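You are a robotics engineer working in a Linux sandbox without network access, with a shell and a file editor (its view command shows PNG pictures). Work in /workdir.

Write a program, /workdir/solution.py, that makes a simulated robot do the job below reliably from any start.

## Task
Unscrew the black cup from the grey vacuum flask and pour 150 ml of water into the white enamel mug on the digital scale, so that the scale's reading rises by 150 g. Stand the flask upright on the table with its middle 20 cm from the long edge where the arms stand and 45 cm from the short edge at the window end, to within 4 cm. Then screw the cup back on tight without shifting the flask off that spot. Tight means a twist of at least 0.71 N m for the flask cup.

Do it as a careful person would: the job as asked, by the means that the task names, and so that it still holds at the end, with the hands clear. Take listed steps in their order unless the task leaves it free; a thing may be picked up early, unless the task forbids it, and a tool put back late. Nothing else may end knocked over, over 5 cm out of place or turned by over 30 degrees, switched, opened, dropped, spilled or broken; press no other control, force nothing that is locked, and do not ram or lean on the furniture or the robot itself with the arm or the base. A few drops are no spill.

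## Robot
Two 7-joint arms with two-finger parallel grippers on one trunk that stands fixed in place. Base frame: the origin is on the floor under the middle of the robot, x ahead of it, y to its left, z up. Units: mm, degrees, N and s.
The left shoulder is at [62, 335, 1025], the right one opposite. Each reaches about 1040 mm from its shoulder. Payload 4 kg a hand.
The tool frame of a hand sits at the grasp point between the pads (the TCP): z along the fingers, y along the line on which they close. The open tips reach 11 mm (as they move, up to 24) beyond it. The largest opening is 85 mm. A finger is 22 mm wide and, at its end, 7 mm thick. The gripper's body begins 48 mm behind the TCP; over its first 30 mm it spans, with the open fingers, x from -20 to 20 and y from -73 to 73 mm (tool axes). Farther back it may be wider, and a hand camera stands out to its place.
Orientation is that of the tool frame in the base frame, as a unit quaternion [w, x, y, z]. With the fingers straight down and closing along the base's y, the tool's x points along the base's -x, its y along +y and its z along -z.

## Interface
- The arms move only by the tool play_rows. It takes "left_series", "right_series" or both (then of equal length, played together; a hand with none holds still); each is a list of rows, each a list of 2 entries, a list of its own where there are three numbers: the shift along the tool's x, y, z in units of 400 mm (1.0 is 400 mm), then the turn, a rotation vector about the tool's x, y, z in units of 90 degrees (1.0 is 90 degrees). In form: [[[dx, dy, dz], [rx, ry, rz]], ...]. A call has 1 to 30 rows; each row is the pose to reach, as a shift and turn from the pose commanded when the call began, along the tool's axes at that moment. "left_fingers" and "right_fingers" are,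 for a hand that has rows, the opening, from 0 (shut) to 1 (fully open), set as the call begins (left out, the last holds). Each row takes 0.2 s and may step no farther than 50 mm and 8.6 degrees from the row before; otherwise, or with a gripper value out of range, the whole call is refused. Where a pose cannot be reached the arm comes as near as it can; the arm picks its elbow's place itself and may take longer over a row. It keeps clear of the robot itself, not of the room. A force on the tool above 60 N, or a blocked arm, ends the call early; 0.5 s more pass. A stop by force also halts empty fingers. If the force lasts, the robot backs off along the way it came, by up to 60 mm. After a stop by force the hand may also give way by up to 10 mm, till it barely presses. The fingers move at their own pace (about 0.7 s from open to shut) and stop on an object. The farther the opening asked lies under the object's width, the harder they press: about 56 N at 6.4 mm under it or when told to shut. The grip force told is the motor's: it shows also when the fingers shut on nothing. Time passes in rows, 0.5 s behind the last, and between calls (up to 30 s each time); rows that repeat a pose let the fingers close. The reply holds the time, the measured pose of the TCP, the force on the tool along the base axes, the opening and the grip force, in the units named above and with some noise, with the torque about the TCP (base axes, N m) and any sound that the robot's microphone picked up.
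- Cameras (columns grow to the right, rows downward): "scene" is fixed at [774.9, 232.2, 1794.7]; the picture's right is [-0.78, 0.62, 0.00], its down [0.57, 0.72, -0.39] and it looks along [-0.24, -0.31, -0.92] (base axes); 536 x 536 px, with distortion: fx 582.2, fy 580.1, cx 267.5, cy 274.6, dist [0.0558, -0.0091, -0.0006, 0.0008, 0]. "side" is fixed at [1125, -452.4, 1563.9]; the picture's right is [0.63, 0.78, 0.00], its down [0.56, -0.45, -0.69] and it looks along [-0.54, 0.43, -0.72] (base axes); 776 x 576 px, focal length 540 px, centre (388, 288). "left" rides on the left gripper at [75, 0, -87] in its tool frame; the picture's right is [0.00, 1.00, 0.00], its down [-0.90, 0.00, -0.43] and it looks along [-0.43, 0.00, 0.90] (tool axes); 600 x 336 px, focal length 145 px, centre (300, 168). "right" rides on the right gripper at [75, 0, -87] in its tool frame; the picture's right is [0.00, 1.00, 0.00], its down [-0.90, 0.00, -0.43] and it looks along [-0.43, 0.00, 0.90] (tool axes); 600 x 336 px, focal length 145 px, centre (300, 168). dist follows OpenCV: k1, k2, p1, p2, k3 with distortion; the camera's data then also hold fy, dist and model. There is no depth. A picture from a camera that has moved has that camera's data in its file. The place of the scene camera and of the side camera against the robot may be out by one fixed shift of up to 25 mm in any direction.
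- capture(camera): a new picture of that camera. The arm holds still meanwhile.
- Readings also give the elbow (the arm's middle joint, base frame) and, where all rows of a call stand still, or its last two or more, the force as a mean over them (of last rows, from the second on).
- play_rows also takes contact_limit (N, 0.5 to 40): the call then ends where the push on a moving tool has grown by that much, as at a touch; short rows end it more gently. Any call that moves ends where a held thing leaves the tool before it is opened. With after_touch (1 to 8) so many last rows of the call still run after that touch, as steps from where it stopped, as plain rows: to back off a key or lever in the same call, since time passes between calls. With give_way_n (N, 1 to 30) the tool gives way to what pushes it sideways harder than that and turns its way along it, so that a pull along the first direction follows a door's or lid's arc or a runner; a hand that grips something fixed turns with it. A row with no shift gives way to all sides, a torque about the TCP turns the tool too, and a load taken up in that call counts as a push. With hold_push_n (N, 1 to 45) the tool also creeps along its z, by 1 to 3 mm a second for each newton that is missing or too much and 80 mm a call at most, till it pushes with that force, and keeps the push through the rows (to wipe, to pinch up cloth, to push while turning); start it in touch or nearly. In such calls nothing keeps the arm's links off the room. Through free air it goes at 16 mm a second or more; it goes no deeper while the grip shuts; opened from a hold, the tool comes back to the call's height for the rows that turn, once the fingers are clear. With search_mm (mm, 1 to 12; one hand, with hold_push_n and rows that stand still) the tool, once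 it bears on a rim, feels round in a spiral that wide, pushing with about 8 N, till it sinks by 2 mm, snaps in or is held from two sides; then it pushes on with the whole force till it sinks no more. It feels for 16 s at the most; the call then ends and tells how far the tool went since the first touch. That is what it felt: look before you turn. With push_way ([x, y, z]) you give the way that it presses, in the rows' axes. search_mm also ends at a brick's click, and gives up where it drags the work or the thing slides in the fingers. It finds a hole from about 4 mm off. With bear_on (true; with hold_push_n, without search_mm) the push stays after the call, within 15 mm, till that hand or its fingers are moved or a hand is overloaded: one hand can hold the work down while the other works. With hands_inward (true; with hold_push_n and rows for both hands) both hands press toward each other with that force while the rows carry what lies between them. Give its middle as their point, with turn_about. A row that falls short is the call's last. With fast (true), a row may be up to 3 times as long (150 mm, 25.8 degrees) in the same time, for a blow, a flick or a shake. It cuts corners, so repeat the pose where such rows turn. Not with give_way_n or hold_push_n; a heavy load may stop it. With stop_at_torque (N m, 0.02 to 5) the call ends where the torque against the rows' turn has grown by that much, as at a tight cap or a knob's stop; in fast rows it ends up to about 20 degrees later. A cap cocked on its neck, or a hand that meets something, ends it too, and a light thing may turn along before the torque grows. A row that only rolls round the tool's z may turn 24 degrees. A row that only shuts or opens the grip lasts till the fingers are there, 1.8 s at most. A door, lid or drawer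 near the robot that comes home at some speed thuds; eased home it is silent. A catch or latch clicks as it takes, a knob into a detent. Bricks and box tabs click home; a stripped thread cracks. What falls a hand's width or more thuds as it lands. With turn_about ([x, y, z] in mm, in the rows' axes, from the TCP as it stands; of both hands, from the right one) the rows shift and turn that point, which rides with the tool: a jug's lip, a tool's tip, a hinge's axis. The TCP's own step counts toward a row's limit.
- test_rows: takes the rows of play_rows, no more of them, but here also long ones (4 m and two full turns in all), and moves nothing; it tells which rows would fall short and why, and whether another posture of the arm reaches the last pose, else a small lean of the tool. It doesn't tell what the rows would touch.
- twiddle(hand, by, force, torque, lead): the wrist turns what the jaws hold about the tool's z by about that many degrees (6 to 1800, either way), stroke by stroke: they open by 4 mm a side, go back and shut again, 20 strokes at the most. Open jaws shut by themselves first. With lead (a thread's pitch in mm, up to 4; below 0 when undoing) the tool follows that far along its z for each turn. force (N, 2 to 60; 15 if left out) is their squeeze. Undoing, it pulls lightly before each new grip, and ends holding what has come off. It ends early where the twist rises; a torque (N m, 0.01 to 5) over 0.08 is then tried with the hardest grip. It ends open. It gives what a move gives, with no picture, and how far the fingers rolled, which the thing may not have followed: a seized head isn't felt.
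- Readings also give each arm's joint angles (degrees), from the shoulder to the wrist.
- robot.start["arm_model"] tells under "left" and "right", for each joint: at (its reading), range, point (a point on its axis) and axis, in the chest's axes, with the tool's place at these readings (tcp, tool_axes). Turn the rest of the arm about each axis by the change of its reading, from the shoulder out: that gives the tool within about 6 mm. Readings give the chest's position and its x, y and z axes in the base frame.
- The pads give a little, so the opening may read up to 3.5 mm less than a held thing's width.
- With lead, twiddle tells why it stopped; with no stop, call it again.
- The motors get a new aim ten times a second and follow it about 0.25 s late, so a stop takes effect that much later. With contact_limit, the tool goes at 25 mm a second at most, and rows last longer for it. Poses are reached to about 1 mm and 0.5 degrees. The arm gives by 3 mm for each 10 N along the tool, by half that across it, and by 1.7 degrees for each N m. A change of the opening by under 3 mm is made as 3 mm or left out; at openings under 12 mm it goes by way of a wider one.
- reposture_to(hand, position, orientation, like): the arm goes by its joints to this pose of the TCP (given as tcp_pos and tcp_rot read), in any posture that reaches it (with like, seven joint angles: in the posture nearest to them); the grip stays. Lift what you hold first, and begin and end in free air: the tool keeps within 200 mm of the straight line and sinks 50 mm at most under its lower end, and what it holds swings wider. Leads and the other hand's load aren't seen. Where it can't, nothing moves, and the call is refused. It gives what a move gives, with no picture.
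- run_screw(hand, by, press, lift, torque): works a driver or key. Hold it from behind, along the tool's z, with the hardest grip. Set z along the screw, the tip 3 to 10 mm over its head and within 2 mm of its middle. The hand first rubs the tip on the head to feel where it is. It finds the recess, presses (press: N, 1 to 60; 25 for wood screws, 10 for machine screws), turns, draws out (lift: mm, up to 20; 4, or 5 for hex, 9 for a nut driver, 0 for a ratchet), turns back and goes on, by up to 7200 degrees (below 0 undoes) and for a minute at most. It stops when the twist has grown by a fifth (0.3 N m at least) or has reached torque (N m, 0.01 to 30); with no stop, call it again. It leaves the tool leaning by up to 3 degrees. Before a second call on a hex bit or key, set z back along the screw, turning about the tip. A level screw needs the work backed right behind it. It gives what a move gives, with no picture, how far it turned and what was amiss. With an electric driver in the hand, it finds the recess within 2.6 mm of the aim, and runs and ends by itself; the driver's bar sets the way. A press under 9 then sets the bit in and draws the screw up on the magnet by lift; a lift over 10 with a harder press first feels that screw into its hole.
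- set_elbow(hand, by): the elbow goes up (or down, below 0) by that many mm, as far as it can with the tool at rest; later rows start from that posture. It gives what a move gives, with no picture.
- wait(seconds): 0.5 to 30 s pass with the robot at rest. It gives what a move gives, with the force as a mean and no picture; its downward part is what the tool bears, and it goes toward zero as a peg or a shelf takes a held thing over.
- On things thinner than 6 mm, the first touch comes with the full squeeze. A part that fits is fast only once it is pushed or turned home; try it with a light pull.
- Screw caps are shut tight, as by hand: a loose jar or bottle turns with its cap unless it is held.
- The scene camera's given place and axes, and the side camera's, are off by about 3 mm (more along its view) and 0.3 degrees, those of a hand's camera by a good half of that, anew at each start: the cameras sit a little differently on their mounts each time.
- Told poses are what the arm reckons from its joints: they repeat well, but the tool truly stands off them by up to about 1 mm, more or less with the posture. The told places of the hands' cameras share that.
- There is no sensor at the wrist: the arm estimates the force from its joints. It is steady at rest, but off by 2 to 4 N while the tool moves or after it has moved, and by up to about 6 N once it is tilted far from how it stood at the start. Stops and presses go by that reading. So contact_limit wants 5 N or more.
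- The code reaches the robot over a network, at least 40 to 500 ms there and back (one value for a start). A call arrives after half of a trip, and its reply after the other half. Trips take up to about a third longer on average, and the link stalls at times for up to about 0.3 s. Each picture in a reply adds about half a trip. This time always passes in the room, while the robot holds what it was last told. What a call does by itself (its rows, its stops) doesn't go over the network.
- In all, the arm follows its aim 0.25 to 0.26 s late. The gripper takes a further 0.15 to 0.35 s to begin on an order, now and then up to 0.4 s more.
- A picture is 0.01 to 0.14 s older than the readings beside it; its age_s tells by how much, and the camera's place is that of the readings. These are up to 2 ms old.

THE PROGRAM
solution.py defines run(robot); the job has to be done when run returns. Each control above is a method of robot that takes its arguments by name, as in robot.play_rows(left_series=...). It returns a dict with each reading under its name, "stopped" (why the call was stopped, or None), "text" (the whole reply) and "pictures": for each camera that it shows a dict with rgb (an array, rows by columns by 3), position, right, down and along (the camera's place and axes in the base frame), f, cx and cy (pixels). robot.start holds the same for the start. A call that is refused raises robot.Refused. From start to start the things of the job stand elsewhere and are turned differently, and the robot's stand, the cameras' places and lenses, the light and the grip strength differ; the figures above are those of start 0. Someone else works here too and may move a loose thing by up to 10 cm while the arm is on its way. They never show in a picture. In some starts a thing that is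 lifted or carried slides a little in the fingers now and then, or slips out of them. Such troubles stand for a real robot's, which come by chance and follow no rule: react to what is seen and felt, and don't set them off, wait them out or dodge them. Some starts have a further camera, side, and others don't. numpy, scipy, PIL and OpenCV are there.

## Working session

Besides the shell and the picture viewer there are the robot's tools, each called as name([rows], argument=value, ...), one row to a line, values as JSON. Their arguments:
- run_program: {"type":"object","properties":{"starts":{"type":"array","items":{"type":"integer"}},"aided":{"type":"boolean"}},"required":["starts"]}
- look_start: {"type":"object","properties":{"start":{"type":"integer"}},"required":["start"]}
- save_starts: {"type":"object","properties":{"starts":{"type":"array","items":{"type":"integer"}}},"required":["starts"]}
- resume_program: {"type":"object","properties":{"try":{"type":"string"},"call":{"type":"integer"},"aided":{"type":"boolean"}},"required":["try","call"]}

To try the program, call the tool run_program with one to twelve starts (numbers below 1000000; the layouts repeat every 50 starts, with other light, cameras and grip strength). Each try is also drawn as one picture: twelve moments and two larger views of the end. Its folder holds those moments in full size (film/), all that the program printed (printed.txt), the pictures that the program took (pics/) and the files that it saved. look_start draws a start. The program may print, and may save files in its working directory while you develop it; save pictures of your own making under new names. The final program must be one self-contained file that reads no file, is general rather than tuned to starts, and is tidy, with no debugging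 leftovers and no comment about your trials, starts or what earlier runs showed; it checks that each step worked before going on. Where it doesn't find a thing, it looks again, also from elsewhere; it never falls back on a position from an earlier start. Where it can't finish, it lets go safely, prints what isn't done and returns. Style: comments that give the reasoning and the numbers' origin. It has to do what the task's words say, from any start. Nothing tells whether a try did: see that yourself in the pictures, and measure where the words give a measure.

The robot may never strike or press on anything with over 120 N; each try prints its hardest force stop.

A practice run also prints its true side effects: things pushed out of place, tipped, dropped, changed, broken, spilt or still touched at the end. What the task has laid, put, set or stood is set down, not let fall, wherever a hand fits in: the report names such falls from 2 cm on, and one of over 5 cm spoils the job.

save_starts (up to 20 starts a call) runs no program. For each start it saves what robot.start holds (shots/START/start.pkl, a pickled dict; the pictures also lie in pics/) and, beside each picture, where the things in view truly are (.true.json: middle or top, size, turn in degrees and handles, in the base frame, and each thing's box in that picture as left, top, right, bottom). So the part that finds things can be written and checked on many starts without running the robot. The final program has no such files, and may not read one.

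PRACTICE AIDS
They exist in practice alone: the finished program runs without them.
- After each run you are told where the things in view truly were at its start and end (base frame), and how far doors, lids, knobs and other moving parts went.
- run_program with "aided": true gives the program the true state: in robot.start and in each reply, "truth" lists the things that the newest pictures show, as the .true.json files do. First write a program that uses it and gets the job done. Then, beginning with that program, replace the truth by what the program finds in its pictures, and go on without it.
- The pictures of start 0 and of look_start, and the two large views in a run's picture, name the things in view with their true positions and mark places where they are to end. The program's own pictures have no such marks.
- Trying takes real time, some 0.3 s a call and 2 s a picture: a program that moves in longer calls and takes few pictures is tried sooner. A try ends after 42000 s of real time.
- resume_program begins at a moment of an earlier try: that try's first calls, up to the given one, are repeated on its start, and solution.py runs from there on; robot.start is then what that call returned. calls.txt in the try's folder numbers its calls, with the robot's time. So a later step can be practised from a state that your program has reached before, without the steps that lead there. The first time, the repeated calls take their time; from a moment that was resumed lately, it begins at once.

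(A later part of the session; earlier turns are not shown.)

```bash
cd /workdir && sed -n 1,330p solution.py
```

```text
"""Open the vacuum flask, pour 150 g into the mug on the scale, stand the flask on its spot and shut it.

The spot is out of reach from above, so both hands work from the side: the right one holds the flask,
the left one turns the cup in strokes and keeps it while its camera reads the scale.
Everything is found with the hand cameras, whose places are known ten times better than the fixed ones'.
Units are mm, degrees, s, g and N m. Headings count from the base's x towards its y.
"""
import cv2
import numpy as np
from scipy.spatial.transform import Rotation

AHEAD, LEFT, UP = np.eye(3)

# From the task.
GRAMS = 150
SPOT = (200, 450)           # from the long edge and from the short edge at the window
TIGHT = 0.71

# From the robot's description.
RIGHT_SHOULDER = np.array([62.0, -335.0, 1025.0])
REACH = 1040
CAMERA_MOUNT = np.array([75.0, 0.0, -87.0])

# Sizes of the things, measured in the hand cameras' pictures.
TABLE_TOP = 750.0
SCALE_TOP = TABLE_TOP + 18
MUG_RIM = SCALE_TOP + 80
BODY_RADIUS, NECK_RADIUS = 38.0, 27.5
SHOULDER_HEIGHT, FLASK_HEIGHT = 191.5, 253.0
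CUP_SEAT, CUP_HEIGHT = 199.0, 66.0      # the shut cup's rim above the flask's foot; the cup's own height
THREAD_PITCH, THREAD_LENGTH = 4.0, 4.5

# How the things are handled.
FLASK_GRIP = 115            # above the foot: near the centre of mass, and the wrist passes over small things
CUP_GRIP = 30               # above the cup's rim: clear of the other hand's camera
CUP_PITCH = 10              # the left hand dips this much, for the same reason
HOLD_HEADING = 45           # the right hand comes from the right and leaves room for ...
STROKE = (-55, -5)          # ... the left one to swing between these headings
WORK_PLACE = (120, 420)     # near the spot, but well within both arms' reach
CARRY_HEIGHT = 20           # of the flask's foot above the table: just higher than the scale's plate
POUR_HEADING = -10          # the flask tips to this hand's left, over the mug and past the display
FIRM = 1.25                 # a reading of twist that is surely above TIGHT: the arms' estimates err by up to 0.4


class Trouble(Exception):
    """A step did not work."""


# ---------------------------------------------------------------------------------------------- geometry

def unit(vector):
    return vector / np.linalg.norm(vector, axis=-1, keepdims=True)


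def towards(heading):
    return np.array([np.cos(np.radians(heading)), np.sin(np.radians(heading)), 0.0])


def heading_of(vector):
    return np.degrees(np.arctan2(vector[1], vector[0]))


def apart(a, b):
    """The distance as seen from above."""
    return np.linalg.norm((a - b)[..., :2], axis=-1)


def at_height(point, height):
    return np.array([point[0], point[1], height])


def side_axes(heading, pitch=0.0, roll=0.0):
    """Tool axes (as columns) of a hand that points along heading, dipped by pitch, with its camera on top."""
    level = np.column_stack([UP, towards(heading - 90), towards(heading)])
    return level @ Rotation.from_euler("YZ", [-pitch, roll], degrees=True).as_matrix()


def turn_between(a, b):
    """The smallest rotation that takes the unit vector a to b."""
    return Rotation.from_quat([*np.cross(a, b), 1 + a @ b]).as_matrix()


def lattice(origin, *spans):
    """A grid of points round origin; each span is (direction, from, to, step)."""
    points = np.array([origin], float)
    for way, low, high, step in spans:
        points = (points[:, None] + np.arange(low, high + step / 2, step)[:, None] * way).reshape(-1, 3)
    return points


# ------------------------------------------------------------------------------------------------ seeing

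class View:
    """One picture of a hand camera, with its geometry."""

    # The left half of the hand's own outline in its picture, for openings of 70 to 85 mm.
    OWN_HAND = np.array([(55, 336), (138, 236), (203, 222), (210, 198), (236, 183), (254, 190),
                         (260, 226), (246, 232), (250, 256)])

    def __init__(self, picture, eye):
        self.rgb = np.asarray(picture["rgb"], np.float32)
        self.eye = eye
        self.axes = np.array([picture[k] for k in ("right", "down", "along")], float)
        self.focal = picture["f"]
        self.centre = np.array([picture["cx"], picture["cy"]]) - 0.5
        self.clear = np.zeros(self.rgb.shape[:2], np.uint8)
        self.clear[3:-3, 3:-3] = 1
        mirrored = self.OWN_HAND[::-1] * (-1, 1) + (self.rgb.shape[1], 0)
        cv2.fillPoly(self.clear, [np.vstack([self.OWN_HAND, mirrored]).astype(np.int32)], 0)
        # Brightness and two colour differences: the grey flask differs from the wall mostly in tint.
        mix = np.float32([[1 / 3, 1 / 3, 1 / 3], [0.8, 0, -0.8], [-0.4, 0.8, -0.4]])
        self.tones = cv2.GaussianBlur(cv2.transform(self.rgb, mix), (0, 0), 0.8)

    def pixels(self, points):
        local = (points - self.eye) @ self.axes.T
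        return self.centre + self.focal * local[..., :2] / np.maximum(local[..., 2:], 1.0)

    def grain(self, point):
        """Millimetres to a pixel at that point."""
        return max((point - self.eye) @ self.axes[2], 60) / self.focal

    def level(self, middle, heading, width, depth, grain):
        """The level plane through middle, seen from above with heading upward, and which of it is in sight."""
        right, down = np.meshgrid(*(np.arange(grain / 2, size, grain) - size / 2 for size in (width, depth)))
        pixels = self.pixels(middle + right[..., None] * towards(heading - 90) - down[..., None] * towards(heading))
        return sample(self.rgb, pixels), nearest(self.clear, pixels) > 0

    def edge_field(self):
        """Each pixel's edge direction as a doubled angle, of length near 1 above the grain (3 levels a pixel)."""
        dx, dy = (cv2.Sobel(self.tones, cv2.CV_32F, *order) / 8 for order in ((1, 0), (0, 1)))
        return ((dx + 1j * dy) ** 2).sum(2) / ((dx * dx + dy * dy).sum(2) + 3 ** 2)


def nearest(image, pixels):
    column = np.clip(np.rint(pixels[..., 0]), 0, image.shape[1] - 1).astype(int)
    row = np.clip(np.rint(pixels[..., 1]), 0, image.shape[0] - 1).astype(int)
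    return image[row, column]


def sample(image, pixels):
    return cv2.remap(image, pixels.astype(np.float32), None, cv2.INTER_CUBIC, borderMode=cv2.BORDER_REPLICATE)


class Shape:
    """A turned solid, found by laying its outline on the edges in pictures. Its pose is a foot and an axis.

    profile lists (height, radius, shade) from the foot up. The shade is that of the wall above the point:
    1 darker than anything behind it, -1 lighter, 0 either, None left out of the outline.
    bands lists (height, radius, shade) of rings where the colour changes: 1 dark above, -1 dark below.
    """

    def __init__(self, profile, bands=()):
        walls, rings, slopes = [], [], [-np.pi / 2]
        turns = np.radians(np.arange(5, 360, 10))
        for (h0, r0, shade), (h1, r1, _) in zip(profile, profile[1:]):
            slopes.append(np.arctan2(r0 - r1, h1 - h0))
            count = max(1, round(np.hypot(h1 - h0, 2 * (r1 - r0)) / 4))
            if shade is not None:
                walls += [(h0 + t * (h1 - h0), r0 + t * (r1 - r0), side, slopes[-1], shade)
                          for t in (np.arange(count) + 0.5) / count for side in (-1, 1)]
        slopes.append(np.pi / 2)
        for (h, r, shade), below, above in zip(profile, slopes, slopes[1:]):
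            if shade is not None and above > below + 0.2:
                rings += [(h, r, turn, below, above, shade, False) for turn in turns]
        for h, r, shade in bands:
            rings += [(h, r, turn, 0, 0, shade, True) for turn in turns if np.cos(turn) > 0]
        self.walls, self.rings = np.array(walls).T, np.array(rings).T

    def outline(self, view, feet, axes):
        """For each pose the outline's pixels, their outward normals and which are in sight; and their shades."""
        foot, axis = np.broadcast_arrays(np.atleast_2d(feet)[:, None], np.atleast_2d(axes)[:, None])
        eye_height = ((view.eye - foot) * axis).sum(-1)
        across = view.eye - foot - eye_height[..., None] * axis
        distance, front = np.linalg.norm(across, axis=-1), unit(across)
        flank = np.cross(axis, front)

        # A wall's outline runs where the line of sight grazes it.
        h, r, side, slope, wall_shades = self.walls
        cosine = (r - np.tan(slope) * (eye_height - h)) / distance
        turn = side * np.arccos(np.clip(cosine, -1, 1))
        radial = np.cos(turn)[..., None] * front + np.sin(turn)[..., None] * flank
        points = [foot + h[:, None] * axis + r[:, None] * radial]
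        ways = [side[:, None] * (np.cos(slope)[:, None] * axis - np.sin(slope)[:, None] * radial)]
        shown = [np.abs(cosine) < 0.95]

        # A corner's ring is outline where just one of its two faces looks at the camera.
        h, r, turn, below, above, ring_shades, band = self.rings
        lower, upper = (np.cos(s) * (distance * np.cos(turn) - r) + np.sin(s) * (eye_height - h) > 0
                        for s in (below, above))
        radial = np.cos(turn)[:, None] * front + np.sin(turn)[:, None] * flank
        points.append(foot + h[:, None] * axis + r[:, None] * radial)
        ways.append(np.cross(axis, radial) * np.where(upper, 1, -1)[..., None])
        shown.append(np.where(band > 0, upper, lower != upper))

        points, ways, shown = (np.concatenate(parts, 1) for parts in (points, ways, shown))
        pixels = view.pixels(points)
        normals = unit(view.pixels(points + 0.1 * ways) - pixels + 1e-9)[..., ::-1] * (-1, 1)
        return pixels, normals, shown & (nearest(view.clear, pixels) > 0), np.r_[wall_shades, ring_shades]

    def scores(self, views, feet, axes):
        """How well each pose's outline lies along edges, from about 0 (by chance) towards 1."""
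        feet, axes = np.broadcast_arrays(np.atleast_2d(feet), axes)
        total, count = np.zeros((2, len(feet)))
        for view in views:
            field = view.edge_field()
            for part in (slice(i, i + 1000) for i in range(0, len(feet), 1000)):
                pixels, normals, shown, shades = self.outline(view, feet[part], axes[part])
                match = (nearest(field, pixels) * (normals[..., 0] - 1j * normals[..., 1]) ** 2).real
                outer, inner = (nearest(view.tones[..., 0], pixels + k * normals) for k in (1.2, -1.2))
                total[part] += (np.where(shades * (outer - inner) < 0, -np.abs(match) / 2, match) * shown).sum(1)
                count[part] += shown.sum(1)
        return total / (count + 15 * len(views))     # a pose that is barely in sight cannot score high

    def fit(self, views, foot, axis, shifts, leans, pivot):
        """Draws the outline onto the nearest edges, by weighted least squares. Returns foot, axis and score.

        shifts and leans are the ways in which the place and the axis may change, each as long as it is
        uncertain. The solid leans about the height pivot.
        """
        shifts, leans = np.reshape(shifts, (-1, 3)), np.reshape(leans, (-1, 3))
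        size = len(shifts) + len(leans)

        def pose(x):
            leant = unit(axis + x[..., len(shifts):] @ leans)
            return foot + x[..., :len(shifts)] @ shifts + pivot * (axis - leant), leant

        x = np.zeros(size)
        for reach in (4, 3, 2.5, 2, 2, 2):
            matrix, vector = np.eye(size), -x
            for view in views:
                nudged = x + np.vstack([np.zeros(size), 0.01 * np.eye(size)])
                pixels, normals, shown, shades = self.outline(view, *pose(nudged))
                if shown[0].any():
                    pixels, normals, shades = pixels[:, shown[0]], normals[0, shown[0]], shades[shown[0]]
                    jacobian = ((pixels[1:] - pixels[0]) * normals).sum(-1) / 0.01
                    offsets, weights = nearest_edges(view, pixels[0], normals, shades, reach)
                    matrix = matrix + (jacobian * weights) @ jacobian.T
                    vector = vector + (jacobian * weights) @ offsets
            x = x + np.linalg.solve(matrix, vector)
        return (*pose(x), self.scores(views, *pose(x))[0])

    def find(self, views, feet, axes=UP, shifts=(20 * AHEAD, 20 * LEFT), leans=(), pivot=0.0):
        """Refines the four best of the poses given and returns the winner's foot, axis and score."""
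        feet, axes = np.broadcast_arrays(feet, axes)
        best = np.argsort(-self.scores(views, feet, axes))[:4]
        return max((self.fit(views, feet[i], axes[i], shifts, leans, pivot) for i in best), key=lambda fit: fit[2])

    def find_held(self, view, foot, axis, pivot, closing):
        """Finds a thing that may have slid and swivelled between pads that close along closing."""
        forward = unit(np.cross(axis, closing))
        freedom = ((8 * axis, 2 * closing, 8 * forward), (0.1 * forward, 0.01 * closing), pivot)
        step = 2 * view.grain(foot + pivot * axis)
        middles = lattice(foot + pivot * axis, (axis, -30, 8, 2 * step), (forward, -12, 12, 2 * step))
        axes = unit(lattice(axis, (forward, -0.2, 0.2, 0.05)))
        feet = (middles[:, None] - pivot * axes).reshape(-1, 3)
        foot, axis, _ = self.find([view], feet, np.tile(axes, (len(middles), 1)), *freedom)
        # The long sides fit at any height, so the height gets a finer search of its own.
        return self.find([view], lattice(foot, (axis, -40, 40, step / 2)), axis, *freedom)


def nearest_edges(view, pixels, normals, shades, reach):
    """For each outline point, how many pixels along its normal the likeliest edge lies, and a weight for it."""
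    steps = np.arange(-reach - 1, reach + 1.1, 0.5)
    line = pixels[:, None] + steps[:, None] * normals[:, None]
    along = (normals[:, ::-1] * (-1, 1))[:, None]
    tones = sum(sample(view.tones, line + k * along) for k in (-1.2, 0, 1.2)) / 3
    change = tones[:, 2:] - tones[:, :-2]
    strength = np.linalg.norm(change, axis=-1) * (shades[:, None] * change[..., 0] >= 0)
    before, here, after = strength[:, :-2], strength[:, 1:-1], strength[:, 2:]
    peak = (here > before) & (here >= after)
    offsets = steps[2:-2] + peak * 0.25 * (after - before) / np.maximum(2 * here - before - after, 1e-6)
    weights = peak * here ** 2 / (here ** 2 + 5 ** 2) / (1 + (3 * offsets / reach) ** 2)
    best = (np.arange(len(pixels)), (weights * np.sqrt(here)).argmax(1))
    return offsets[best], weights[best]


# Outlines as measured in the pictures. The flask has a black foot ring, the mug a dark rolled rim.
BODY_PROFILE = [(0, 37.5, 1), (9, BODY_RADIUS, 0), (SHOULDER_HEIGHT, BODY_RADIUS, 0)]
NECK_PROFILE = [(197, NECK_RADIUS, 0), (FLASK_HEIGHT, NECK_RADIUS, 0)]
CUP_PROFILE = [(0, 37.3, 1), (8, 37, 1), (58, 33.6, 1), (63.5, 31.6, 1), (CUP_HEIGHT, 27, 1)]
FOOT_RING = (9, BODY_RADIUS, -1)
SHUT_FLASK = Shape(BODY_PROFILE + [(196, 30, None)] + [(CUP_SEAT + h, r, shade) for h, r, shade in CUP_PROFILE],
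                   [FOOT_RING])
OPEN_FLASK = Shape(BODY_PROFILE + NECK_PROFILE, [FOOT_RING])
NECK = Shape([(SHOULDER_HEIGHT, BODY_RADIUS, None)] + NECK_PROFILE)
CUP = Shape(CUP_PROFILE)
CUP_RIM = Shape([(0, 36.8, 1), (8, 36.7, 1), (18, 35.5, None), (58, 33.6, None)])
MUG = Shape([(0, 37.5, -1), (35, 39, 0), (76, 41, None), (78.5, 44, 1), (80.5, 42.5, 1)], [(76, 42, 1)])


def find_table_edge(views, headings, middle, length, depth):
    """A point on an edge of the table, the heading from it into the table, and a score up to 1.

    Lines near middle are tried: the pale top is brighter than the floor all along the edge.
    """
    best = (None, None, 0.0)
    for heading in headings:
        total = count = 0
        for view in views:
            plane, seen = view.level(middle, heading, length, depth, 3)
            light = np.log(np.maximum(plane[..., 1:].mean(2), 20))
            step = np.minimum(light[:-8], light[3:-5]) - np.maximum(light[5:-3], light[8:])
            seen = seen[:-8] & seen[8:]
            total, count = total + (np.tanh(np.maximum(step, 0) / 0.25) * seen).sum(1), count + seen.sum(1)
        score = total / (count + 30)
        row = score.argmax()
        if score[row] > best[2]:
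            best = (middle + (depth / 2 - 3 * (row + 4.5)) * towards(heading), heading, score[row])
    return best


def find_mug(view, display):
    """The mug's foot and a score. It stands on the scale's plate, behind the display."""
    foot, _, score = MUG.find([view], lattice(display, (AHEAD, 40, 180, 2.5), (LEFT, -90, 90, 2.5)))
    return foot, score


def find_display(view, middle, size):
    """The place near middle that looks most like the scale's pale green display with the mug behind it, or None."""
    plane, seen = view.level(middle, 0, size, size, 4)
    plane = cv2.GaussianBlur(plane, (0, 0), 2)
    light = plane.mean(2) + 30
    green = (plane[..., 1] - (plane[..., 0] + plane[..., 2]) / 2) / light
    # It is about 0.03 greener, and no darker, than the even grey plate 30 to 50 mm behind and beside it.
    ring = [(8, -8), (8, 0), (8, 8), (0, 12), (4, -10)]
    greens, lights = (np.array([np.roll(layer, step, (0, 1)) for step in ring]) for layer in (green, light))
    even = np.clip(2 - 4 * np.ptp(np.log(lights), axis=0), 0, 1) * (light > 0.95 * lights.min(0))
    tint = (green - greens.max(0)) * even * (green < 0.12) * seen
    peaks = (tint == cv2.dilate(tint, np.ones((21, 21)))) & (tint > 0.008)
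    places = middle + (size / 2 - 2 - 4 * np.argwhere(peaks)) @ (AHEAD, LEFT)
```

```bash
cd /workdir && sed -n 330,750p solution.py
```

```text
    places = middle + (size / 2 - 2 - 4 * np.argwhere(peaks)) @ (AHEAD, LEFT)
    tints = tint[peaks]
    within_reach = [i for i in np.argsort(-tints) if apart(places[i] + 100 * AHEAD, RIGHT_SHOULDER) < REACH]
    best = (None, 0.52)     # the display scores about 0.6 to 0.8, other places under 0.5
    for i in within_reach[:4]:
        score = find_mug(view, places[i])[1] + 10 * min(tints[i], 0.03)
        if score > best[1]:
            best = (places[i], score)
    return best[0]


class Display:
    """Reads the scale's three figures by matching them with pictures of its type."""

    # Ink of 0 to 9 and g as they look on the display, 11 by 17 mm each, one character to a square millimetre.
    TYPE = """
.........................................................................................................................
...2343........121......134321.....144431.........231...13333432......3321....344432221....23321......2453......267512561
.17999971....489981....38999985...49999985......17997...899999995...3899995..59999999971.289999851..28999971...5999879992
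.799989981..6999992...2999879994.4999879994.....59998..1999766763..399999993.3899879998..799657995.1899999971.39983.29992
19971.4994.29989991...59971.3996.6995..4996....289997..1996........8982.3761....1..4994.3996..1998.3995.15992.5992...6991
3993..1996.251.6991...154...1996.142...2996....799997..2994.......3993.............598..5994..1998.598...1995.697....4991
4991..1998.....6991.........3995.......5982...5972797..39972232...4992............3994..2895..4995.598....898.796....4991
4991...8981....7991........28992....157993...2982.597..499999997..599768874......1897....299669971.5993..29991797....5991
4991...8991....7991.......39994.....599981...793..597..4999669994.5999879994.....6992.....8999993..299954899816992...7991
599....8991....7981......49983......2558982.498...696...331..299816996..3998....1997.....598435973..599999998.49971.39991
7991...997.....798......49981..........2998.8982139993........69925991...6991...5994....3993...8996..25313896..6999789991
6993...996.....698.....29971.....121....799199999999993.......69924991...6991...7991....599....6997.......894...376217991
1896..3994.....797....18994......7982..19981245545999613761..189812994...897...1997.....6991...6992.241..3993........6991
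.599648991..136999421.4999733575.6999658995.......7981.4998447994..699426994...3996.....3995115997..798569981..574..3998.
.18999994..2899999998149999999981.58999996........696...59999997...17999997....5995......699999981..39999982...899779993.
..256663...1456533554..244323563...155542.........252....367653.....1466641....2651.......3677751....255541....27999983..
..................................................................................................................122....
    """
    CELLS = ((0, 0), (0, 22), (0, 45))      # where the figures begin (row, column), in half millimetres
    UNIT_CELL = (8, 79)                     # and the g

    def __init__(self, middle, heading):
        self.middle, self.heading = middle, heading
        ink = np.float32([[int(c) for c in line.replace(".", "0")] for line in self.TYPE.split()])
        self.sharp = [cv2.resize(glyph, None, fx=2, fy=2) for glyph in np.hsplit(ink, 11)]
        self.blur = 1.5

    def match(self, view, heading, blur, leeway):
        """The worst correlation among the characters, the number they spell and the display's middle."""
        light = view.level(self.middle, heading, 52 + 2 * leeway, 22 + 2 * leeway, 0.5)[0].mean(2)
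        # Dividing by the background takes out glare and shadows.
        ink = -light / (cv2.GaussianBlur(cv2.dilate(light, np.ones((11, 11))), (0, 0), 4) + 5)
        fits = np.array([cv2.matchTemplate(ink, cv2.GaussianBlur(glyph, (0, 0), blur, borderType=cv2.BORDER_CONSTANT),
                                           cv2.TM_CCOEFF_NORMED) for glyph in self.sharp])
        rows, columns = np.subtract(fits.shape[1:], self.UNIT_CELL)
        figures = np.array([fits[:10, r:r + rows, c:c + columns] for r, c in self.CELLS])
        total = figures.max(1).sum(0) + fits[10, -rows:, -columns:]
        row, column = np.unravel_index(total.argmax(), total.shape)
        found = figures[:, :, row, column]
        shift = ((rows - 1) / 2 - row) * towards(heading) + (column - (columns - 1) / 2) * towards(heading - 90)
        return found.max(1).min(), int(found.argmax(1) @ (100, 10, 1)), self.middle + shift / 2

    def lock_on(self, view):
        """Settles the display's exact place and heading, and the camera's blur. Returns the worst correlation."""
        heading = max(self.heading + np.arange(-30, 31, 3), key=lambda h: self.match(view, h, self.blur, 35)[0])
        quality, _, middle = self.match(view, heading, self.blur, 35)
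        if quality > 0.7:
            self.middle = middle
            self.heading = max(heading + np.arange(-3, 4), key=lambda h: self.match(view, h, self.blur, 4)[0])
            self.blur = max((1.0, 1.5, 2.0, 2.5, 3.0), key=lambda b: self.match(view, self.heading, b, 4)[0])
        return self.match(view, self.heading, self.blur, 4)[0]

    def read(self, view):
        """Grams, or None. A clear figure correlates by over 0.9; below 0.72 it could be another one."""
        quality, grams, _ = self.match(view, self.heading, self.blur, 4)
        return grams if quality > 0.72 else None



# ------------------------------------------------------------------------------------------------ moving

class Hand:
    """One arm with its gripper and camera. Rows count from the pose last commanded, which is kept as aim and axes."""

    def __init__(self, robot, name, readings, hands):
        self.robot, self.name, self.readings, self.hands = robot, name, readings, hands
        hands.append(self)
        self.settle()

    def __getitem__(self, reading):
        return self.readings[f"{self.name}_{reading}"]

    def pose(self):
        return np.array(self["tcp_pos"], float), Rotation.from_quat(np.roll(self["tcp_rot"], -1)).as_matrix()

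    def settle(self):
        """Takes the measured pose as the commanded one, as the robot does when a move ends early."""
        self.aim, self.axes = self.pose()

    def heading(self):
        return heading_of(self.axes[:, 2])

    def lag(self):
        """How far the hand stays above its aim. The arm gives about 1 mm to the newton, so this tells of a touch."""
        return self["tcp_pos"][2] - self.aim[2]

    def holds(self):
        """Flask and cup both read 71 to 75 mm in the grip."""
        return 60 < self["opening"] < 79

    def call(self, control, pose, **arguments):
        """Gives an order that is to end at pose. Tells whether it ran without a stop."""
        self.readings.update(getattr(self.robot, control)(**arguments))
        self.aim, self.axes = pose
        if self.readings["stopped"]:
            for hand in self.hands:
                hand.settle()
        return not self.readings["stopped"]

    def look(self):
        """A new picture. The camera's place follows from its mount and the tool's measured pose."""
        position, axes = self.pose()
        return View(self.robot.capture(camera=self.name)["pictures"][self.name], position + axes @ CAMERA_MOUNT)

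    def play(self, poses, **options):
        """Plays poses (position, axes), one to a row and 30 to a call. Tells whether it came to their end."""
        for part in (poses[i:i + 30] for i in range(0, len(poses), 30)):
            rows = [[((position - self.aim) @ self.axes / 400).tolist(),
                     (Rotation.from_matrix(self.axes.T @ axes).as_rotvec() / (np.pi / 2)).tolist()]
                    for position, axes in part]
            ran = self.call("play_rows", part[-1], **{f"{self.name}_series": rows}, **options)
            if not ran or "out of reach" in self.readings["text"]:
                self.settle()
                return False
        return True

    def move(self, position, axes=None, step=30, turn=6, **options):
        """A straight move, by at most step and turn in a row (50 and 8.6 are allowed). Tells whether it arrived."""
        shift = position - self.aim
        spin = Rotation.from_matrix(self.axes.T @ (self.axes if axes is None else axes)).as_rotvec()
        count = int(max(np.linalg.norm(shift) / step, np.degrees(np.linalg.norm(spin)) / turn)) + 1
        return self.play([(self.aim + part * shift, self.axes @ Rotation.from_rotvec(part * spin).as_matrix())
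                          for part in np.arange(1, count + 1) / count], **options)

    def go(self, position, axes=None, **pace):
        """A move through free air, which has to arrive."""
        if not self.move(position, axes, **pace) and np.linalg.norm(self.aim - position) > 5:
            raise Trouble(f"the {self.name} hand did not get to {position.round()}: "
                          f"{self.readings['stopped'] or 'out of reach'}")

    def go_exactly(self, position, axes):
        """Goes there, then trims the aim by the readings: friction leaves the arm up to 2 mm short."""
        self.go(self.aim + position - self.pose()[0], axes, step=8)
        for _ in range(3):
            if apart(position, self.pose()[0]) > 0.5:
                self.go(self.aim + position - self.pose()[0])

    def back_off(self, distance, rise=0):
        self.go(self.aim - distance * self.axes[:, 2] + rise * UP, step=20)

    def open(self):
        self.play([(self.aim, self.axes)], **{f"{self.name}_fingers": 1})

    def shut(self):
        self.play([(self.aim, self.axes)], **{f"{self.name}_fingers": 0})
        return self.holds()

    def repose(self, position, axes, like):
        """Goes there by the joints, in the posture nearest to like. Tells whether there was a way."""
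        position, rotation = np.array(position, float), np.roll(Rotation.from_matrix(axes).as_quat(), 1)
        try:
            return self.call("reposture_to", (position, axes), hand=self.name, position=position.tolist(),
                             orientation=rotation.tolist(), like=[float(angle) for angle in like])
        except self.robot.Refused:
            return False

    def elbow_to(self, height):
        rise = float(np.clip(height - self["elbow"][2], -400, 400))
        self.call("set_elbow", (self.aim, self.axes), hand=self.name, by=rise)


# ----------------------------------------------------------------------------------------------- pouring

def pouring_pose(mug, tilt):
    """The flask's foot and frame (x along its axis) at that tilt.

    Up to 45 degrees it tips about its foot; from there on its lip stays 8 mm past the mug's middle,
    so that even a trickle that clings to the neck falls inside, and as low as the flask's shape allows.
    """
    frame = side_axes(POUR_HEADING, 0, -tilt)
    cosine, sine = towards(tilt)[:2]
    bulge = BODY_RADIUS - NECK_RADIUS
    height = max(TABLE_TOP + CARRY_HEIGHT + FLASK_HEIGHT * cosine + bulge * sine,               # foot over the table
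                 MUG_RIM + 8 + (FLASK_HEIGHT - SHOULDER_HEIGHT) * cosine + bulge * sine,        # shoulder over the rim
                 MUG_RIM + (85 * cosine + bulge) / max(sine, 0.7),                              # body over the handle
                 MUG_RIM + 10)
    lip = at_height(mug, height) + np.interp(tilt, (0, 45), (-150, 8)) * towards(POUR_HEADING + 90)
    return lip - FLASK_HEIGHT * frame[:, 0] + NECK_RADIUS * frame[:, 1], frame


def next_step(log):
    """How much farther to tilt, and in how many seconds to tilt back if that is before the next reading.

    log lists (time, tilt, grams missing). The water that stands above the lip runs out with a time constant
    of 3.5 s, so the flow is that surplus over 3.5 s, and tilting changes the surplus at once.
    """
    period = np.median(np.diff([entry[0] for entry in log])) if len(log) > 1 else 1.5
    # The display jitters by 2 g, so the flow is taken over about 4 s, and then brought up to the present.
    times, tilts, missing = np.array(log[-max(3, round(4.5 / period)):]).T
    grams_per_degree = np.interp(tilts[-1], (60, 70, 76, 80), (5, 11, 22, 26))      # grows with the water's surface
    surplus_gained = grams_per_degree * (tilts[-1] - tilts.mean()) + missing[-1] - missing.mean()
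    flow = max(0.1, (-np.polyfit(times, missing, 1)[0] if len(log) > 1 else 0) + surplus_gained / 3.5)
    # Brisk at first, then so slow that a stall of the link makes about 1 g.
    wanted = np.clip((missing[-1] - flow * period) / 4, 3, 14)
    change = np.clip((wanted * period / 2 + 3.5 * (wanted - flow)) / grams_per_degree, -2, 4)
    # The water runs on for the scale's lag, the picture's and the order's trips, and the arm's own lag.
    seconds = missing[-1] / flow - (0.3 + 0.4 * period)
    begun = missing[-1] < max(log[0][2] - 1.5, 2)       # until the reading moves, the flow is only a guess
    return change, max(seconds, 0) if begun and seconds < period else None


# ----------------------------------------------------------------------------------------------- the job

class Job:
    """The steps of the task, and what is known about the things."""

    # Where the hands look from first, then if need be: (position, heading, pitch), all in front of the table and
    # above the flask's height. POSTURES are joint angles with the elbow up and the wrist bent up, as side grips need.
    LOOKOUTS = [{"right": ((540, -400, 1090), 20, 10), "left": ((540, 200, 1090), -30, 10)},
                {"right": ((580, -480, 1130), 35, 10), "left": ((560, 60, 1130), -10, 10)},
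                {"right": ((590, -330, 1100), 10, 20), "left": ((600, 300, 1090), -50, 15)}]
    POSTURES = {"right": (-20, 20, 0, 130, 0, -40, 0), "left": (20, 20, 0, 130, 0, -40, 0)}
    # The left hand's heading and pitch at the display; the later ones get round glare.
    WAYS_TO_READ = [(-65, 54), (-65, 58), (-45, 56), (-75, 58)]

    def __init__(self, robot):
        self.readings, hands = dict(robot.start), []
        self.right, self.left = (Hand(robot, name, self.readings, hands) for name in ("right", "left"))
        self.corner = self.inward = None        # the table's near corner at the window, and the heading into it
        self.display = self.mug = None
        self.flask, self.shape = None, SHUT_FLASK       # its foot, where it last stood
        self.hold = None                        # its foot and axis in the right tool's frame, while it is gripped
        self.tilt, self.elbow_height = 0.0, None

    def on_table(self, depth, along):
        """The point of the table top so far from the near long edge and from the short edge at the window."""
        return self.corner + depth * towards(self.inward) + along * towards(self.inward + 90)

    # Looking round.

    def look_out(self, hand, lookout):
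        position, heading, pitch = lookout[hand.name]
        hand.repose(position, side_axes(heading, pitch), self.POSTURES[hand.name])
        return hand.look()

    def find_corner(self, views):
        """Looks for the long edge in front of the robot and the short edge on its right. Tells whether both show.

        An edge in plain sight scores over 0.55. The strips searched cover all that the arms can reach.
        """
        near, self.inward, score = find_table_edge(views, range(-10, 11), at_height((650, 0), TABLE_TOP), 900, 600)
        if score < 0.4:
            return False
        inward, along = towards(self.inward), towards(self.inward + 90)
        end, _, score = find_table_edge(views[:1], [self.inward + 90], near + 350 * inward - 550 * along, 700, 700)
        if score < 0.4:
            return False
        self.corner = near + ((end - near) @ along) * along
        return True

    def find_flask(self, views, reach, near=None):
        """Looks for the standing flask within reach of near, or of where it was. Tells whether it is there.

        From afar it scores over 0.5 and other things under 0.4; from between the fingers only part of it shows.
        """
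        near = self.flask if near is None else near
        step = max(reach / 60, views[0].grain(near + FLASK_GRIP * UP))
        feet = lattice(near, (AHEAD, -reach, reach, step), (LEFT, -reach, reach, step))
        foot, _, score = self.shape.find(views, feet[apart(feet, views[0].eye) > 60])
        found = score > (0.42 if reach > 20 else 0.3)
        if found:
            self.flask = foot
        return found

    def find_scale(self, view):
        """Looks for the display from afar, then makes sure of it from above. Tells whether it is there."""
        display = find_display(view, at_height(self.on_table(420, 600), SCALE_TOP), 800)
        if display is None:
            return False
        self.display, inward = Display(display, self.inward), towards(self.inward)
        self.leave_scale()
        self.left.go(self.left.aim + 30 * inward, side_axes(-65, 40))
        view = self.left.look()
        # From outside, the table's front face passes for part of its top; from above the table it is hidden.
        near, _, score = find_table_edge([view], [self.inward], self.on_table(10, 500), 700, 90)
        if score > 0.17:        # in so narrow a strip even a faint line is the edge
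            self.corner += ((near - self.corner) @ inward) * inward
        self.display.middle = find_display(view, display, 300)
        return self.display.middle is not None

    def survey(self):
        """Finds the table's corner, then the flask, the scale and the mug on the part of it within reach."""
        for lookout in self.LOOKOUTS:
            views = [self.look_out(hand, lookout) for hand in (self.right, self.left)]
            if (self.find_corner(views) and self.find_flask(views, 400, near=self.on_table(250, 450))
                    and self.find_scale(views[1])):
                break
        else:
            raise Trouble("the table's corner, the flask and the scale were not all found")
        self.watch_scale()
        self.leave_scale()

    def leave_scale(self):
        """The left hand's waiting place: high beside the display, with the cup upright."""
        self.left.go(self.display.middle + (-40, 110, 300), side_axes(-50, CUP_PITCH))

    def view_display(self, heading, pitch, distance):
        """The left camera's view of the display, which then shows 6 degrees or more above a cup in the hand."""
        axes = side_axes(heading, pitch)
        eye = self.display.middle - distance * side_axes(heading, 59)[:, 2]
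        self.left.go(eye - axes @ CAMERA_MOUNT, axes, step=20)
        return self.left.look()

    def watch_scale(self):
        """Brings the left camera down to the display and finds the mug.

        From 215 mm a figure is 10 pixels high, the cup hangs 40 mm above the table and the flask has room to pour.
        """
        for attempt, (heading, pitch) in enumerate(self.WAYS_TO_READ):
            view = self.view_display(heading, pitch, 215)
            if self.display.lock_on(view) > 0.85 - 0.03 * attempt:      # at last a poorer picture will do
                self.mug, score = find_mug(view, self.display.middle)
                if score > 0.35:
                    return
            display = find_display(self.view_display(heading, 58, 430), self.display.middle, 300)
            if display is not None:     # the scale may have been moved
                self.display.middle = display
        raise Trouble("the scale's display could not be read, or the mug is not on the scale")

    # The flask, in the right hand.

    def grip_flask(self, heading):
        """Closes in on the flask in stages, looking at each: the open fingers clear it by only 4.5 mm a side."""
        hand, axes = self.right, side_axes(heading)
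        stages = [(170, 80, 150), (100, 30, 130), (55, 0, 15), (0, 0, 12)]      # stand-off, rise, reach of the search
        for attempt in range(6):
            for distance, rise, reach in stages:
                if distance > apart(hand.aim, self.flask) + 30:
                    continue
                expected = self.flask
                hand.go(self.flask + (FLASK_GRIP + rise) * UP - distance * axes[:, 2], axes, step=30 if rise else 15)
                if not self.find_flask([hand.look()], reach) or apart(self.flask, expected) > 25:
                    break
            else:
                hand.go(self.flask + FLASK_GRIP * UP)
                if hand.shut():
                    self.hold = (-FLASK_GRIP * AHEAD, AHEAD)
                    return
                hand.open()
            # It is not where it was: withdraw, and look with both cameras.
            hand.back_off(max(0, 170 - apart(hand.aim, expected)), TABLE_TOP + 220 + 20 * attempt - hand.aim[2])
            self.find_flask([hand.look(), self.left.look()], 250)
        raise Trouble("the flask could not be gripped")

    def check_hold(self):
        """Sees how the flask sits in the fingers. Tells whether it is still much as it was gripped."""
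        if not self.right.holds():
            return False
        position, axes = self.right.pose()
        foot, axis, score = self.shape.find_held(self.right.look(), position + axes @ self.hold[0], axes @ self.hold[1],
                                                 FLASK_GRIP, axes[:, 1])
        slide = np.linalg.norm(foot + FLASK_GRIP * axis - position)
        lean = np.degrees(np.linalg.norm(axis - axes[:, 0]))
        if score > 0.3 and (slide > 4 or lean > 2):     # anything less is within the fit's own error
            self.hold = ((foot - position) @ axes, axis @ axes)
        return score > 0.3 and slide < 9 and lean < 6

    def holding_pose(self, foot, frame):
        """The right tool's pose that gives the flask this foot and frame."""
        axes = frame @ turn_between(self.hold[1], AHEAD)
        return foot - axes @ self.hold[0], axes

    def held_foot(self):
        """The point of the table under the gripped flask."""
        return at_height(self.right.aim + self.right.axes @ self.hold[0], TABLE_TOP)

    def is_braced(self):
        """Whether the right elbow is swung inward; the third joint rolls the upper arm."""
        return self.right["joint angles"][2] >= 20

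    def hang_over(self, place, heading):
        """Carries the flask there. Tells whether it came along."""
        # Unless it is braced the arm bears the flask out to 860 mm; farther out it can only ease it along the table.
        easing = not self.is_braced() and apart(place, RIGHT_SHOULDER) > 860
        foot = at_height(place, TABLE_TOP + (5 if easing else CARRY_HEIGHT))
        arrived = self.right.move(*self.holding_pose(foot, side_axes(heading)), step=10, turn=4)
        return self.check_hold() and arrived

    def carry_flask(self, place, heading):
        """Lifts the flask and brings it over place; if it slides on the way it is stood and gripped anew."""
        for _ in range(5):
            if self.hang_over(self.held_foot(), self.right.heading()) and self.hang_over(place, heading):
                return
            self.stand_flask()
            self.grip_flask(self.right.heading())
        raise Trouble("the flask does not stay in the fingers")

    def stand_flask(self):
        """Sets the flask down where it hangs, 4 mm past touching so that the table bears it, and lets go."""
        self.flask = self.held_foot()
        if self.right.holds():
            self.right.move(*self.holding_pose(self.flask - 4 * UP, side_axes(self.right.heading())), step=4)
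        self.right.open()
        self.hold = None

    def tilt_to(self, tilt, turn=4.0, after=0.0):
        """Tilts the flask by at most turn in a row, beginning after so many seconds."""
        tilts = np.linspace(self.tilt, tilt, int(np.ceil(abs(tilt - self.tilt) / turn - 1e-6)) + 1)[1:]
        tilts = [self.tilt] * round(after / 0.2) + (list(tilts) or [tilt])
        arrived = self.right.play([self.holding_pose(*pouring_pose(self.mug, t)) for t in tilts])
        self.tilt = tilt if arrived else np.degrees(np.arccos(min(self.right.axes[2, 0], 1)))
        return arrived

    def brace(self):
        """Keeps the right elbow swung inward and down, so that the shoulder bears the flask out over the mug."""
```

```bash
cd /workdir && sed -n 750,1083p solution.py
```

```text
        """Keeps the right elbow swung inward and down, so that the shoulder bears the flask out over the mug."""
        hand = self.right
        position, axes = hand.aim, hand.axes
        # set_elbow could go down on either side; small steps of posture go inward and keep the tool steady.
        for _ in range(20):
            low_enough = self.is_braced() and hand["elbow"][2] <= self.elbow_height + 25
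            if low_enough or not hand.repose(position, axes, np.add(hand["joint angles"], (8, 0, 15, 0, 0, 0, 0))):
                break
        # Rolling the hand draws the elbow along, towards where the wrist would have to flip.
        if hand["elbow"][2] < self.elbow_height - 25:
            hand.elbow_to(self.elbow_height)

    def right_flask(self):
        """Brings the tilted flask upright, with a look at its hold before its foot nears the table."""
        for tilt in (45, 30, 15, 0):
            if self.tilt > tilt:
                self.tilt_to(tilt)
                self.brace()
                if tilt == 45:
                    self.check_hold()

    # The cup, in the left hand.

    def cup_grip(self, rise):
        """Where the left hand takes the cup when that stands so much above its seat."""
        return self.held_foot() + (CUP_SEAT + rise + CUP_GRIP) * UP

    def keep_elbow_up(self, outward=90):
        """Raises the left elbow if it has wandered 25 degrees inward, or more than outward the other way.

        Stroke by stroke it would sink until the wrist flips; but raising it flips a wrist that is nearly straight.
        """
        swing, bend = np.take(self.left["joint angles"], (2, 5))
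        if bend < -20 and not -outward < swing < 25:
            self.left.elbow_to(1500)

    def grip_cup(self, rise, heading):
        """Grips the cup at the start of a stroke: from afar along the fingers, else by swinging round it."""
        grip, axes = self.cup_grip(rise), side_axes(heading, CUP_PITCH)
        if apart(self.left.aim, grip) > 30:
            self.left.go(grip - 150 * axes[:, 2] + 50 * UP, axes)
            self.left.go(grip - 60 * axes[:, 2])
        else:
            self.keep_elbow_up(outward=25)
        self.left.go(grip, axes, step=15, turn=8)
        self.keep_elbow_up()        # an elbow that is out now comes back with the stroke
        if not self.left.shut():
            self.left.open()
            raise Trouble("the cup is not on the flask")

    def cup_is_free(self):
        """Pulls by 7 mm. A free cup comes along; a threaded one holds the hand back or lifts the flask."""
        aim, gap = self.left.aim, self.left["tcp_pos"][2] - self.right["tcp_pos"][2]
        self.left.move(aim + 7 * UP, step=3)
        free = self.left["tcp_pos"][2] - self.right["tcp_pos"][2] - gap > 3.5
        if not free:
            self.left.move(aim)
        return free

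    def cup_slide(self):
        """How far the cup has slid in the fingers, seen by the hand's own camera."""
        position, axes = self.left.pose()
        axis = axes @ side_axes(0, CUP_PITCH)[2]
        rim, axis, score = CUP.find_held(self.left.look(), position - CUP_GRIP * axis, axis, CUP_GRIP, axes[:, 1])
        return np.linalg.norm(rim + CUP_GRIP * axis - position) if score > 0.35 and self.left.holds() else np.inf

    def take_cup_off(self):
        """Strokes until the cup is free, then lifts it until its rim is 35 mm above the neck.

        The thread is about a turn long, or eight strokes; twice as many leave room for a grip that slips.
        """
        for stroke in range(1, 19):
            rise = min(THREAD_LENGTH, THREAD_PITCH * stroke * np.ptp(STROKE) / 360)
            self.grip_cup(rise - 0.7, STROKE[0])
            self.left.move(self.cup_grip(rise + 0.8), side_axes(STROKE[1], CUP_PITCH))
            if stroke >= 5 and self.cup_is_free():
                # While the neck is still inside it, a cup that has slid can go back for a new grip.
                if self.left.move(self.cup_grip(40), step=8) and self.cup_slide() < 8:
                    self.left.move(self.cup_grip(FLASK_HEIGHT + 35 - CUP_SEAT), step=8)
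                    if self.left.holds():
                        break
                if self.left.holds():
                    self.left.move(self.cup_grip(THREAD_LENGTH), step=4)
            self.left.open()
        else:
            raise Trouble("the cup did not come off")
        self.shape = OPEN_FLASK
        # The wrist swings back bent well up: passing through straight, it would drag the elbow out and down.
        for heading in STROKE[::-1]:
            self.left.go(self.left.aim, side_axes(heading, -CUP_PITCH))

    def sight(self, heading):
        """The right camera's view of the flask and the cup above it, level with the cup from 200 mm off."""
        self.right.go(self.flask + 220 * UP - 120 * towards(heading), side_axes(heading))
        return self.right.look()

    def put_cup_on(self):
        """Lowers the cup over the neck and lets go.

        It has only 1.5 mm of play and may have slid in the fingers. So the right camera sights cup and neck together
        from two sides, and the flask stands free, to give way if they brush.
        """
        hand, hover = self.left, FLASK_HEIGHT + 30 + CUP_GRIP
        axes = side_axes(STROKE[0], CUP_PITCH)
        for attempt in range(4):
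            if not hand.holds():
                raise Trouble("the cup has slipped out of the fingers")
            hand.go(at_height(hand.aim, TABLE_TOP + hover), step=8)
            hand.go(self.flask + hover * UP, axes)
            views = [self.sight(heading - 3 * attempt) for heading in (8, 65)]
            position, tool = hand.pose()
            rim, axis, score = CUP.find_held(views[1], position - CUP_GRIP * UP, UP, CUP_GRIP, tool[:, 1])
            if score < 0.35 or not self.find_flask(views, 110) or apart(self.flask, position) > 20:
                continue
            # Only rim and neck count: they lie close together in the pictures, so the camera's errors cancel.
            line_of_sight = lattice(rim, (towards(self.right.heading()), -8, 8, 1))
            rim = CUP_RIM.find(views, line_of_sight, axis, 8 * np.eye(3))[0]
            foot = NECK.find(views, [self.flask], UP, 8 * np.eye(3))[0]
            upright = turn_between(axis, UP)
            axes = upright @ hand.axes
            if self.lower_cup(foot + FLASK_HEIGHT * UP + upright @ (position - rim), axes):
                hand.open()
                self.shape = SHUT_FLASK
                return
        raise Trouble("the cup did not go over the neck")

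    def lower_cup(self, mouth, axes):
        """Lowers the cup onto the thread, and tells whether it got there. With the TCP at mouth its rim meets the neck.

        A cup that lands on the neck holds the hand back; it is then tried a little to each side.
        """
        hand = self.left
        for offset in [0 * UP] + [1.7 * towards(heading) for heading in (90, 210, 330, 150, 270, 30)]:
            hand.go_exactly(mouth + offset + 5 * UP, axes)
            above, idle = hand.aim, hand.lag()
            if hand.move(above - 13 * UP, step=3) and hand.lag() - idle < 3.5:
                hand.move(above - (FLASK_HEIGHT + 8 - CUP_SEAT - THREAD_LENGTH) * UP, step=4)
                return hand.pose()[0][2] < mouth[2] - 30
            hand.go(above, step=7)
            if hand.lag() - idle > 3:       # still touching, so it has slid again
                break
        return False

    def twist(self):
        """The clockwise twist between the hands, as the mean of both arms' estimates."""
        return (self.left["ft_torque"][2] - self.right["ft_torque"][2]) / 2

    def tighten(self):
        """Strokes until the twist is firm. Tells whether it became so at the thread's end.

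        That comes after about a turn; a cup that jams in under two thirds of one sits askew.
        """
        hand, turned, stiff = self.left, 0.0, 0
        for _ in range(14):
            rise = max(0, THREAD_LENGTH - THREAD_PITCH * turned / 360)
            self.grip_cup(rise, STROKE[1])
            idle = self.twist()
            # A light push makes the thread catch. The stop comes early and lets the twist go, so small steps follow.
            hand.move(self.cup_grip(rise - 4), side_axes(STROKE[0], CUP_PITCH), stop_at_torque=0.5)
            twists = [0.0, self.twist() - idle]
            while hand.heading() > STROKE[0] + 1 and np.mean(twists[-2:]) < FIRM:
                if not hand.move(hand.aim, side_axes(hand.heading() - (2 if twists[-1] > 0.4 else 3), CUP_PITCH)):
                    break
                twists.append(self.twist() - idle)
            twist = np.mean(twists[-2:])
            turned += STROKE[1] - hand.heading()
            hand.open()
            # A weak grip slips before the twist is firm; three strokes like that have done all it can.
            stiff += twist > TIGHT + 0.1
            if twist >= FIRM or stiff == 3:
                return turned > 240
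        return False

    # The water.

    def weigh(self):
        """The scale's reading at rest: the mean of three that agree within its jitter."""
        for heading, pitch in self.WAYS_TO_READ:
            grams = [self.display.read(self.left.look()) for _ in range(3)]
            if None not in grams and np.ptp(grams) <= 4:
                return np.mean(grams)
            self.display.lock_on(self.view_display(heading, pitch, 215))
        raise Trouble("the scale gives no steady reading")

    def dose(self, grams, goal):
        """Tilts on, reading the scale after each step, and tilts back in time for the reading to end at goal.

        It also tilts back if the scale can't be read, or at 102 degrees, where the flask is all but empty.
        Going back by 8 degrees lifts the lip above the water at any flow that next_step asks for.
        """
        log, change, seconds, unread = [], 0.0, None, 0
        while seconds is None and self.tilt < 102 and unread < 2:
            if self.tilt < 75 and log and log[0][2] - log[-1][2] < 3:       # nothing flows yet
                self.brace()
            if not self.tilt_to(self.tilt + change):
                break
            if self.right.lag() < -7:       # the shoulder gives way
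                self.elbow_height -= 50
                break
            reading = self.display.read(self.left.look())
            if reading is None or not grams - 8 < reading < grams + 90:     # such a jump is a misread figure
                change, unread = 0.0, unread + 1
                continue
            grams, unread = reading, 0
            log.append((self.readings["time"], self.tilt, goal - grams))
            change, seconds = next_step(log)
        self.tilt_to(self.tilt - 8, after=seconds or 0)

    # The task's steps.

    def open_flask(self):
        """Stands the flask where both hands reach it, holds it there and unscrews the cup."""
        self.survey()
        # A far flask is taken with a straighter wrist, which reaches farther.
        self.grip_flask(np.interp(apart(self.flask, RIGHT_SHOULDER), (750, 900), (HOLD_HEADING, 20)))
        self.carry_flask(self.on_table(*WORK_PLACE), HOLD_HEADING)
        self.stand_flask()
        self.grip_flask(HOLD_HEADING)
        self.take_cup_off()

    def pour(self):
        """Pours until the scale's reading has risen by GRAMS, and tops up if it settles 5 g or more short."""
        self.leave_scale()
        self.keep_elbow_up()        # out of the way of the right one, which swings inward
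        self.watch_scale()
        grams = empty = self.weigh()
        self.carry_flask(self.flask, POUR_HEADING)
        # The farther off the mug, the lower the elbow has to be for the shoulder to bear the flask.
        self.elbow_height = np.interp(apart(self.mug, RIGHT_SHOULDER), (920, 970), (1070, 985))
        self.brace()
        self.carry_flask(pouring_pose(self.mug, 0)[0], POUR_HEADING)
        view = self.left.look()     # the mug or the scale may have been moved meanwhile
        self.mug, score = find_mug(view, self.display.middle)
        if score < 0.35 or self.display.read(view) is None:
            self.watch_scale()
        try:
            self.right.go(*self.holding_pose(*pouring_pose(self.mug, 0)), step=10)
            for tilt in (15, 30, 45):
                self.tilt_to(tilt)
                self.brace()
            self.check_hold()
            for attempt in range(4):
                if attempt:
                    self.brace()
                    self.tilt_to(self.tilt + 6, turn=1)     # slowly, or a wave slops over the lip
                self.dose(grams, empty + GRAMS)
                grams = self.weigh()
                if grams > empty + GRAMS - 5:
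                    break
        finally:
            self.right_flask()
        print(f"The scale's reading rose by {grams - empty:.0f} g.")
        if abs(grams - empty - GRAMS) > 10:
            raise Trouble(f"{grams - empty:.0f} g were poured")

    def stand_on_spot(self):
        """Stands the flask within 15 mm of the spot; the rest of the 40 mm allowed is for the table's edges."""
        spot = self.on_table(*SPOT)
        for _ in range(3):
            if self.hold is None:
                self.grip_flask(POUR_HEADING)
            self.carry_flask(spot, POUR_HEADING)
            self.stand_flask()
            self.right.elbow_to(1400)
            self.right.back_off(60)
            view = self.sight(0)
            if self.right["joint angles"][5] > 0:       # the wrist has flipped, and could not swing round the flask
                self.look_out(self.right, self.LOOKOUTS[0])
            if self.find_flask([view], 110) and apart(self.flask, spot) < 15:
                return
        raise Trouble("the flask does not stand on its spot")

    def shut_flask(self):
        """Puts the cup on and tightens it while the right hand keeps the flask from turning or shifting."""
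        self.leave_scale()
        for attempt in range(3):
            if attempt:     # The thread did not catch, or the cup sits askew: take it off and begin again.
                self.take_cup_off()
                self.stand_flask()
                self.right.back_off(120)
            self.put_cup_on()
            self.grip_flask(HOLD_HEADING)
            if self.tighten():
                break
        else:
            raise Trouble("the cup did not come tight")
        self.let_go()
        if not self.find_flask([self.right.look()], 60) or apart(self.flask, self.on_table(*SPOT)) > 30:
            raise Trouble("the flask has left its spot")

    def let_go(self):
        """Sets down whatever is held and takes the hands clear."""
        keeps_cup = self.left.holds() and self.shape is OPEN_FLASK
        if self.flask is None:
            return
        if keeps_cup:
            self.left.go(at_height(self.left.aim, TABLE_TOP + 320), step=10)
            self.leave_scale()
        elif apart(self.left.aim, self.flask) < 100:
            self.left.open()
            self.left.back_off(130, 20)
        if self.hold is not None:
            self.stand_flask()
        if apart(self.right.aim, self.flask) < 100:
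            self.right.back_off(140, 20)
        if keeps_cup:
            self.right.elbow_to(1500)
            self.right.go(self.flask + 250 * UP - 280 * towards(HOLD_HEADING), side_axes(HOLD_HEADING))
            # Only at the table's edge can the level hand come low enough to set the cup down.
            place = self.on_table(42, SPOT[1] + 60) + CUP_GRIP * UP
            self.left.go(at_height(place, self.left.aim[2]), side_axes(self.inward - 15, CUP_PITCH))
            self.left.go(place - 3 * UP, step=10)
            self.left.open()
            self.left.back_off(130, 20)


def run(robot):
    job = Job(robot)
    steps = {"unscrew the cup": job.open_flask, f"pour {GRAMS} g": job.pour,
             "stand the flask on its spot": job.stand_on_spot, "screw the cup on tight": job.shut_flask}
    undone = list(steps)
    for name, step in steps.items():
        try:
            step()
            undone.remove(name)
        except (Trouble, robot.Refused) as trouble:
            print(f"Could not {name}: {trouble}")
            if step != job.pour:        # after a failed pour the flask is still put away and shut
                break
    try:
        job.let_go()
    except (Trouble, robot.Refused) as trouble:
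        print(f"Could not take the hands clear: {trouble}")
    print("Not done: " + "; ".join(undone) if undone else "All done.")
```

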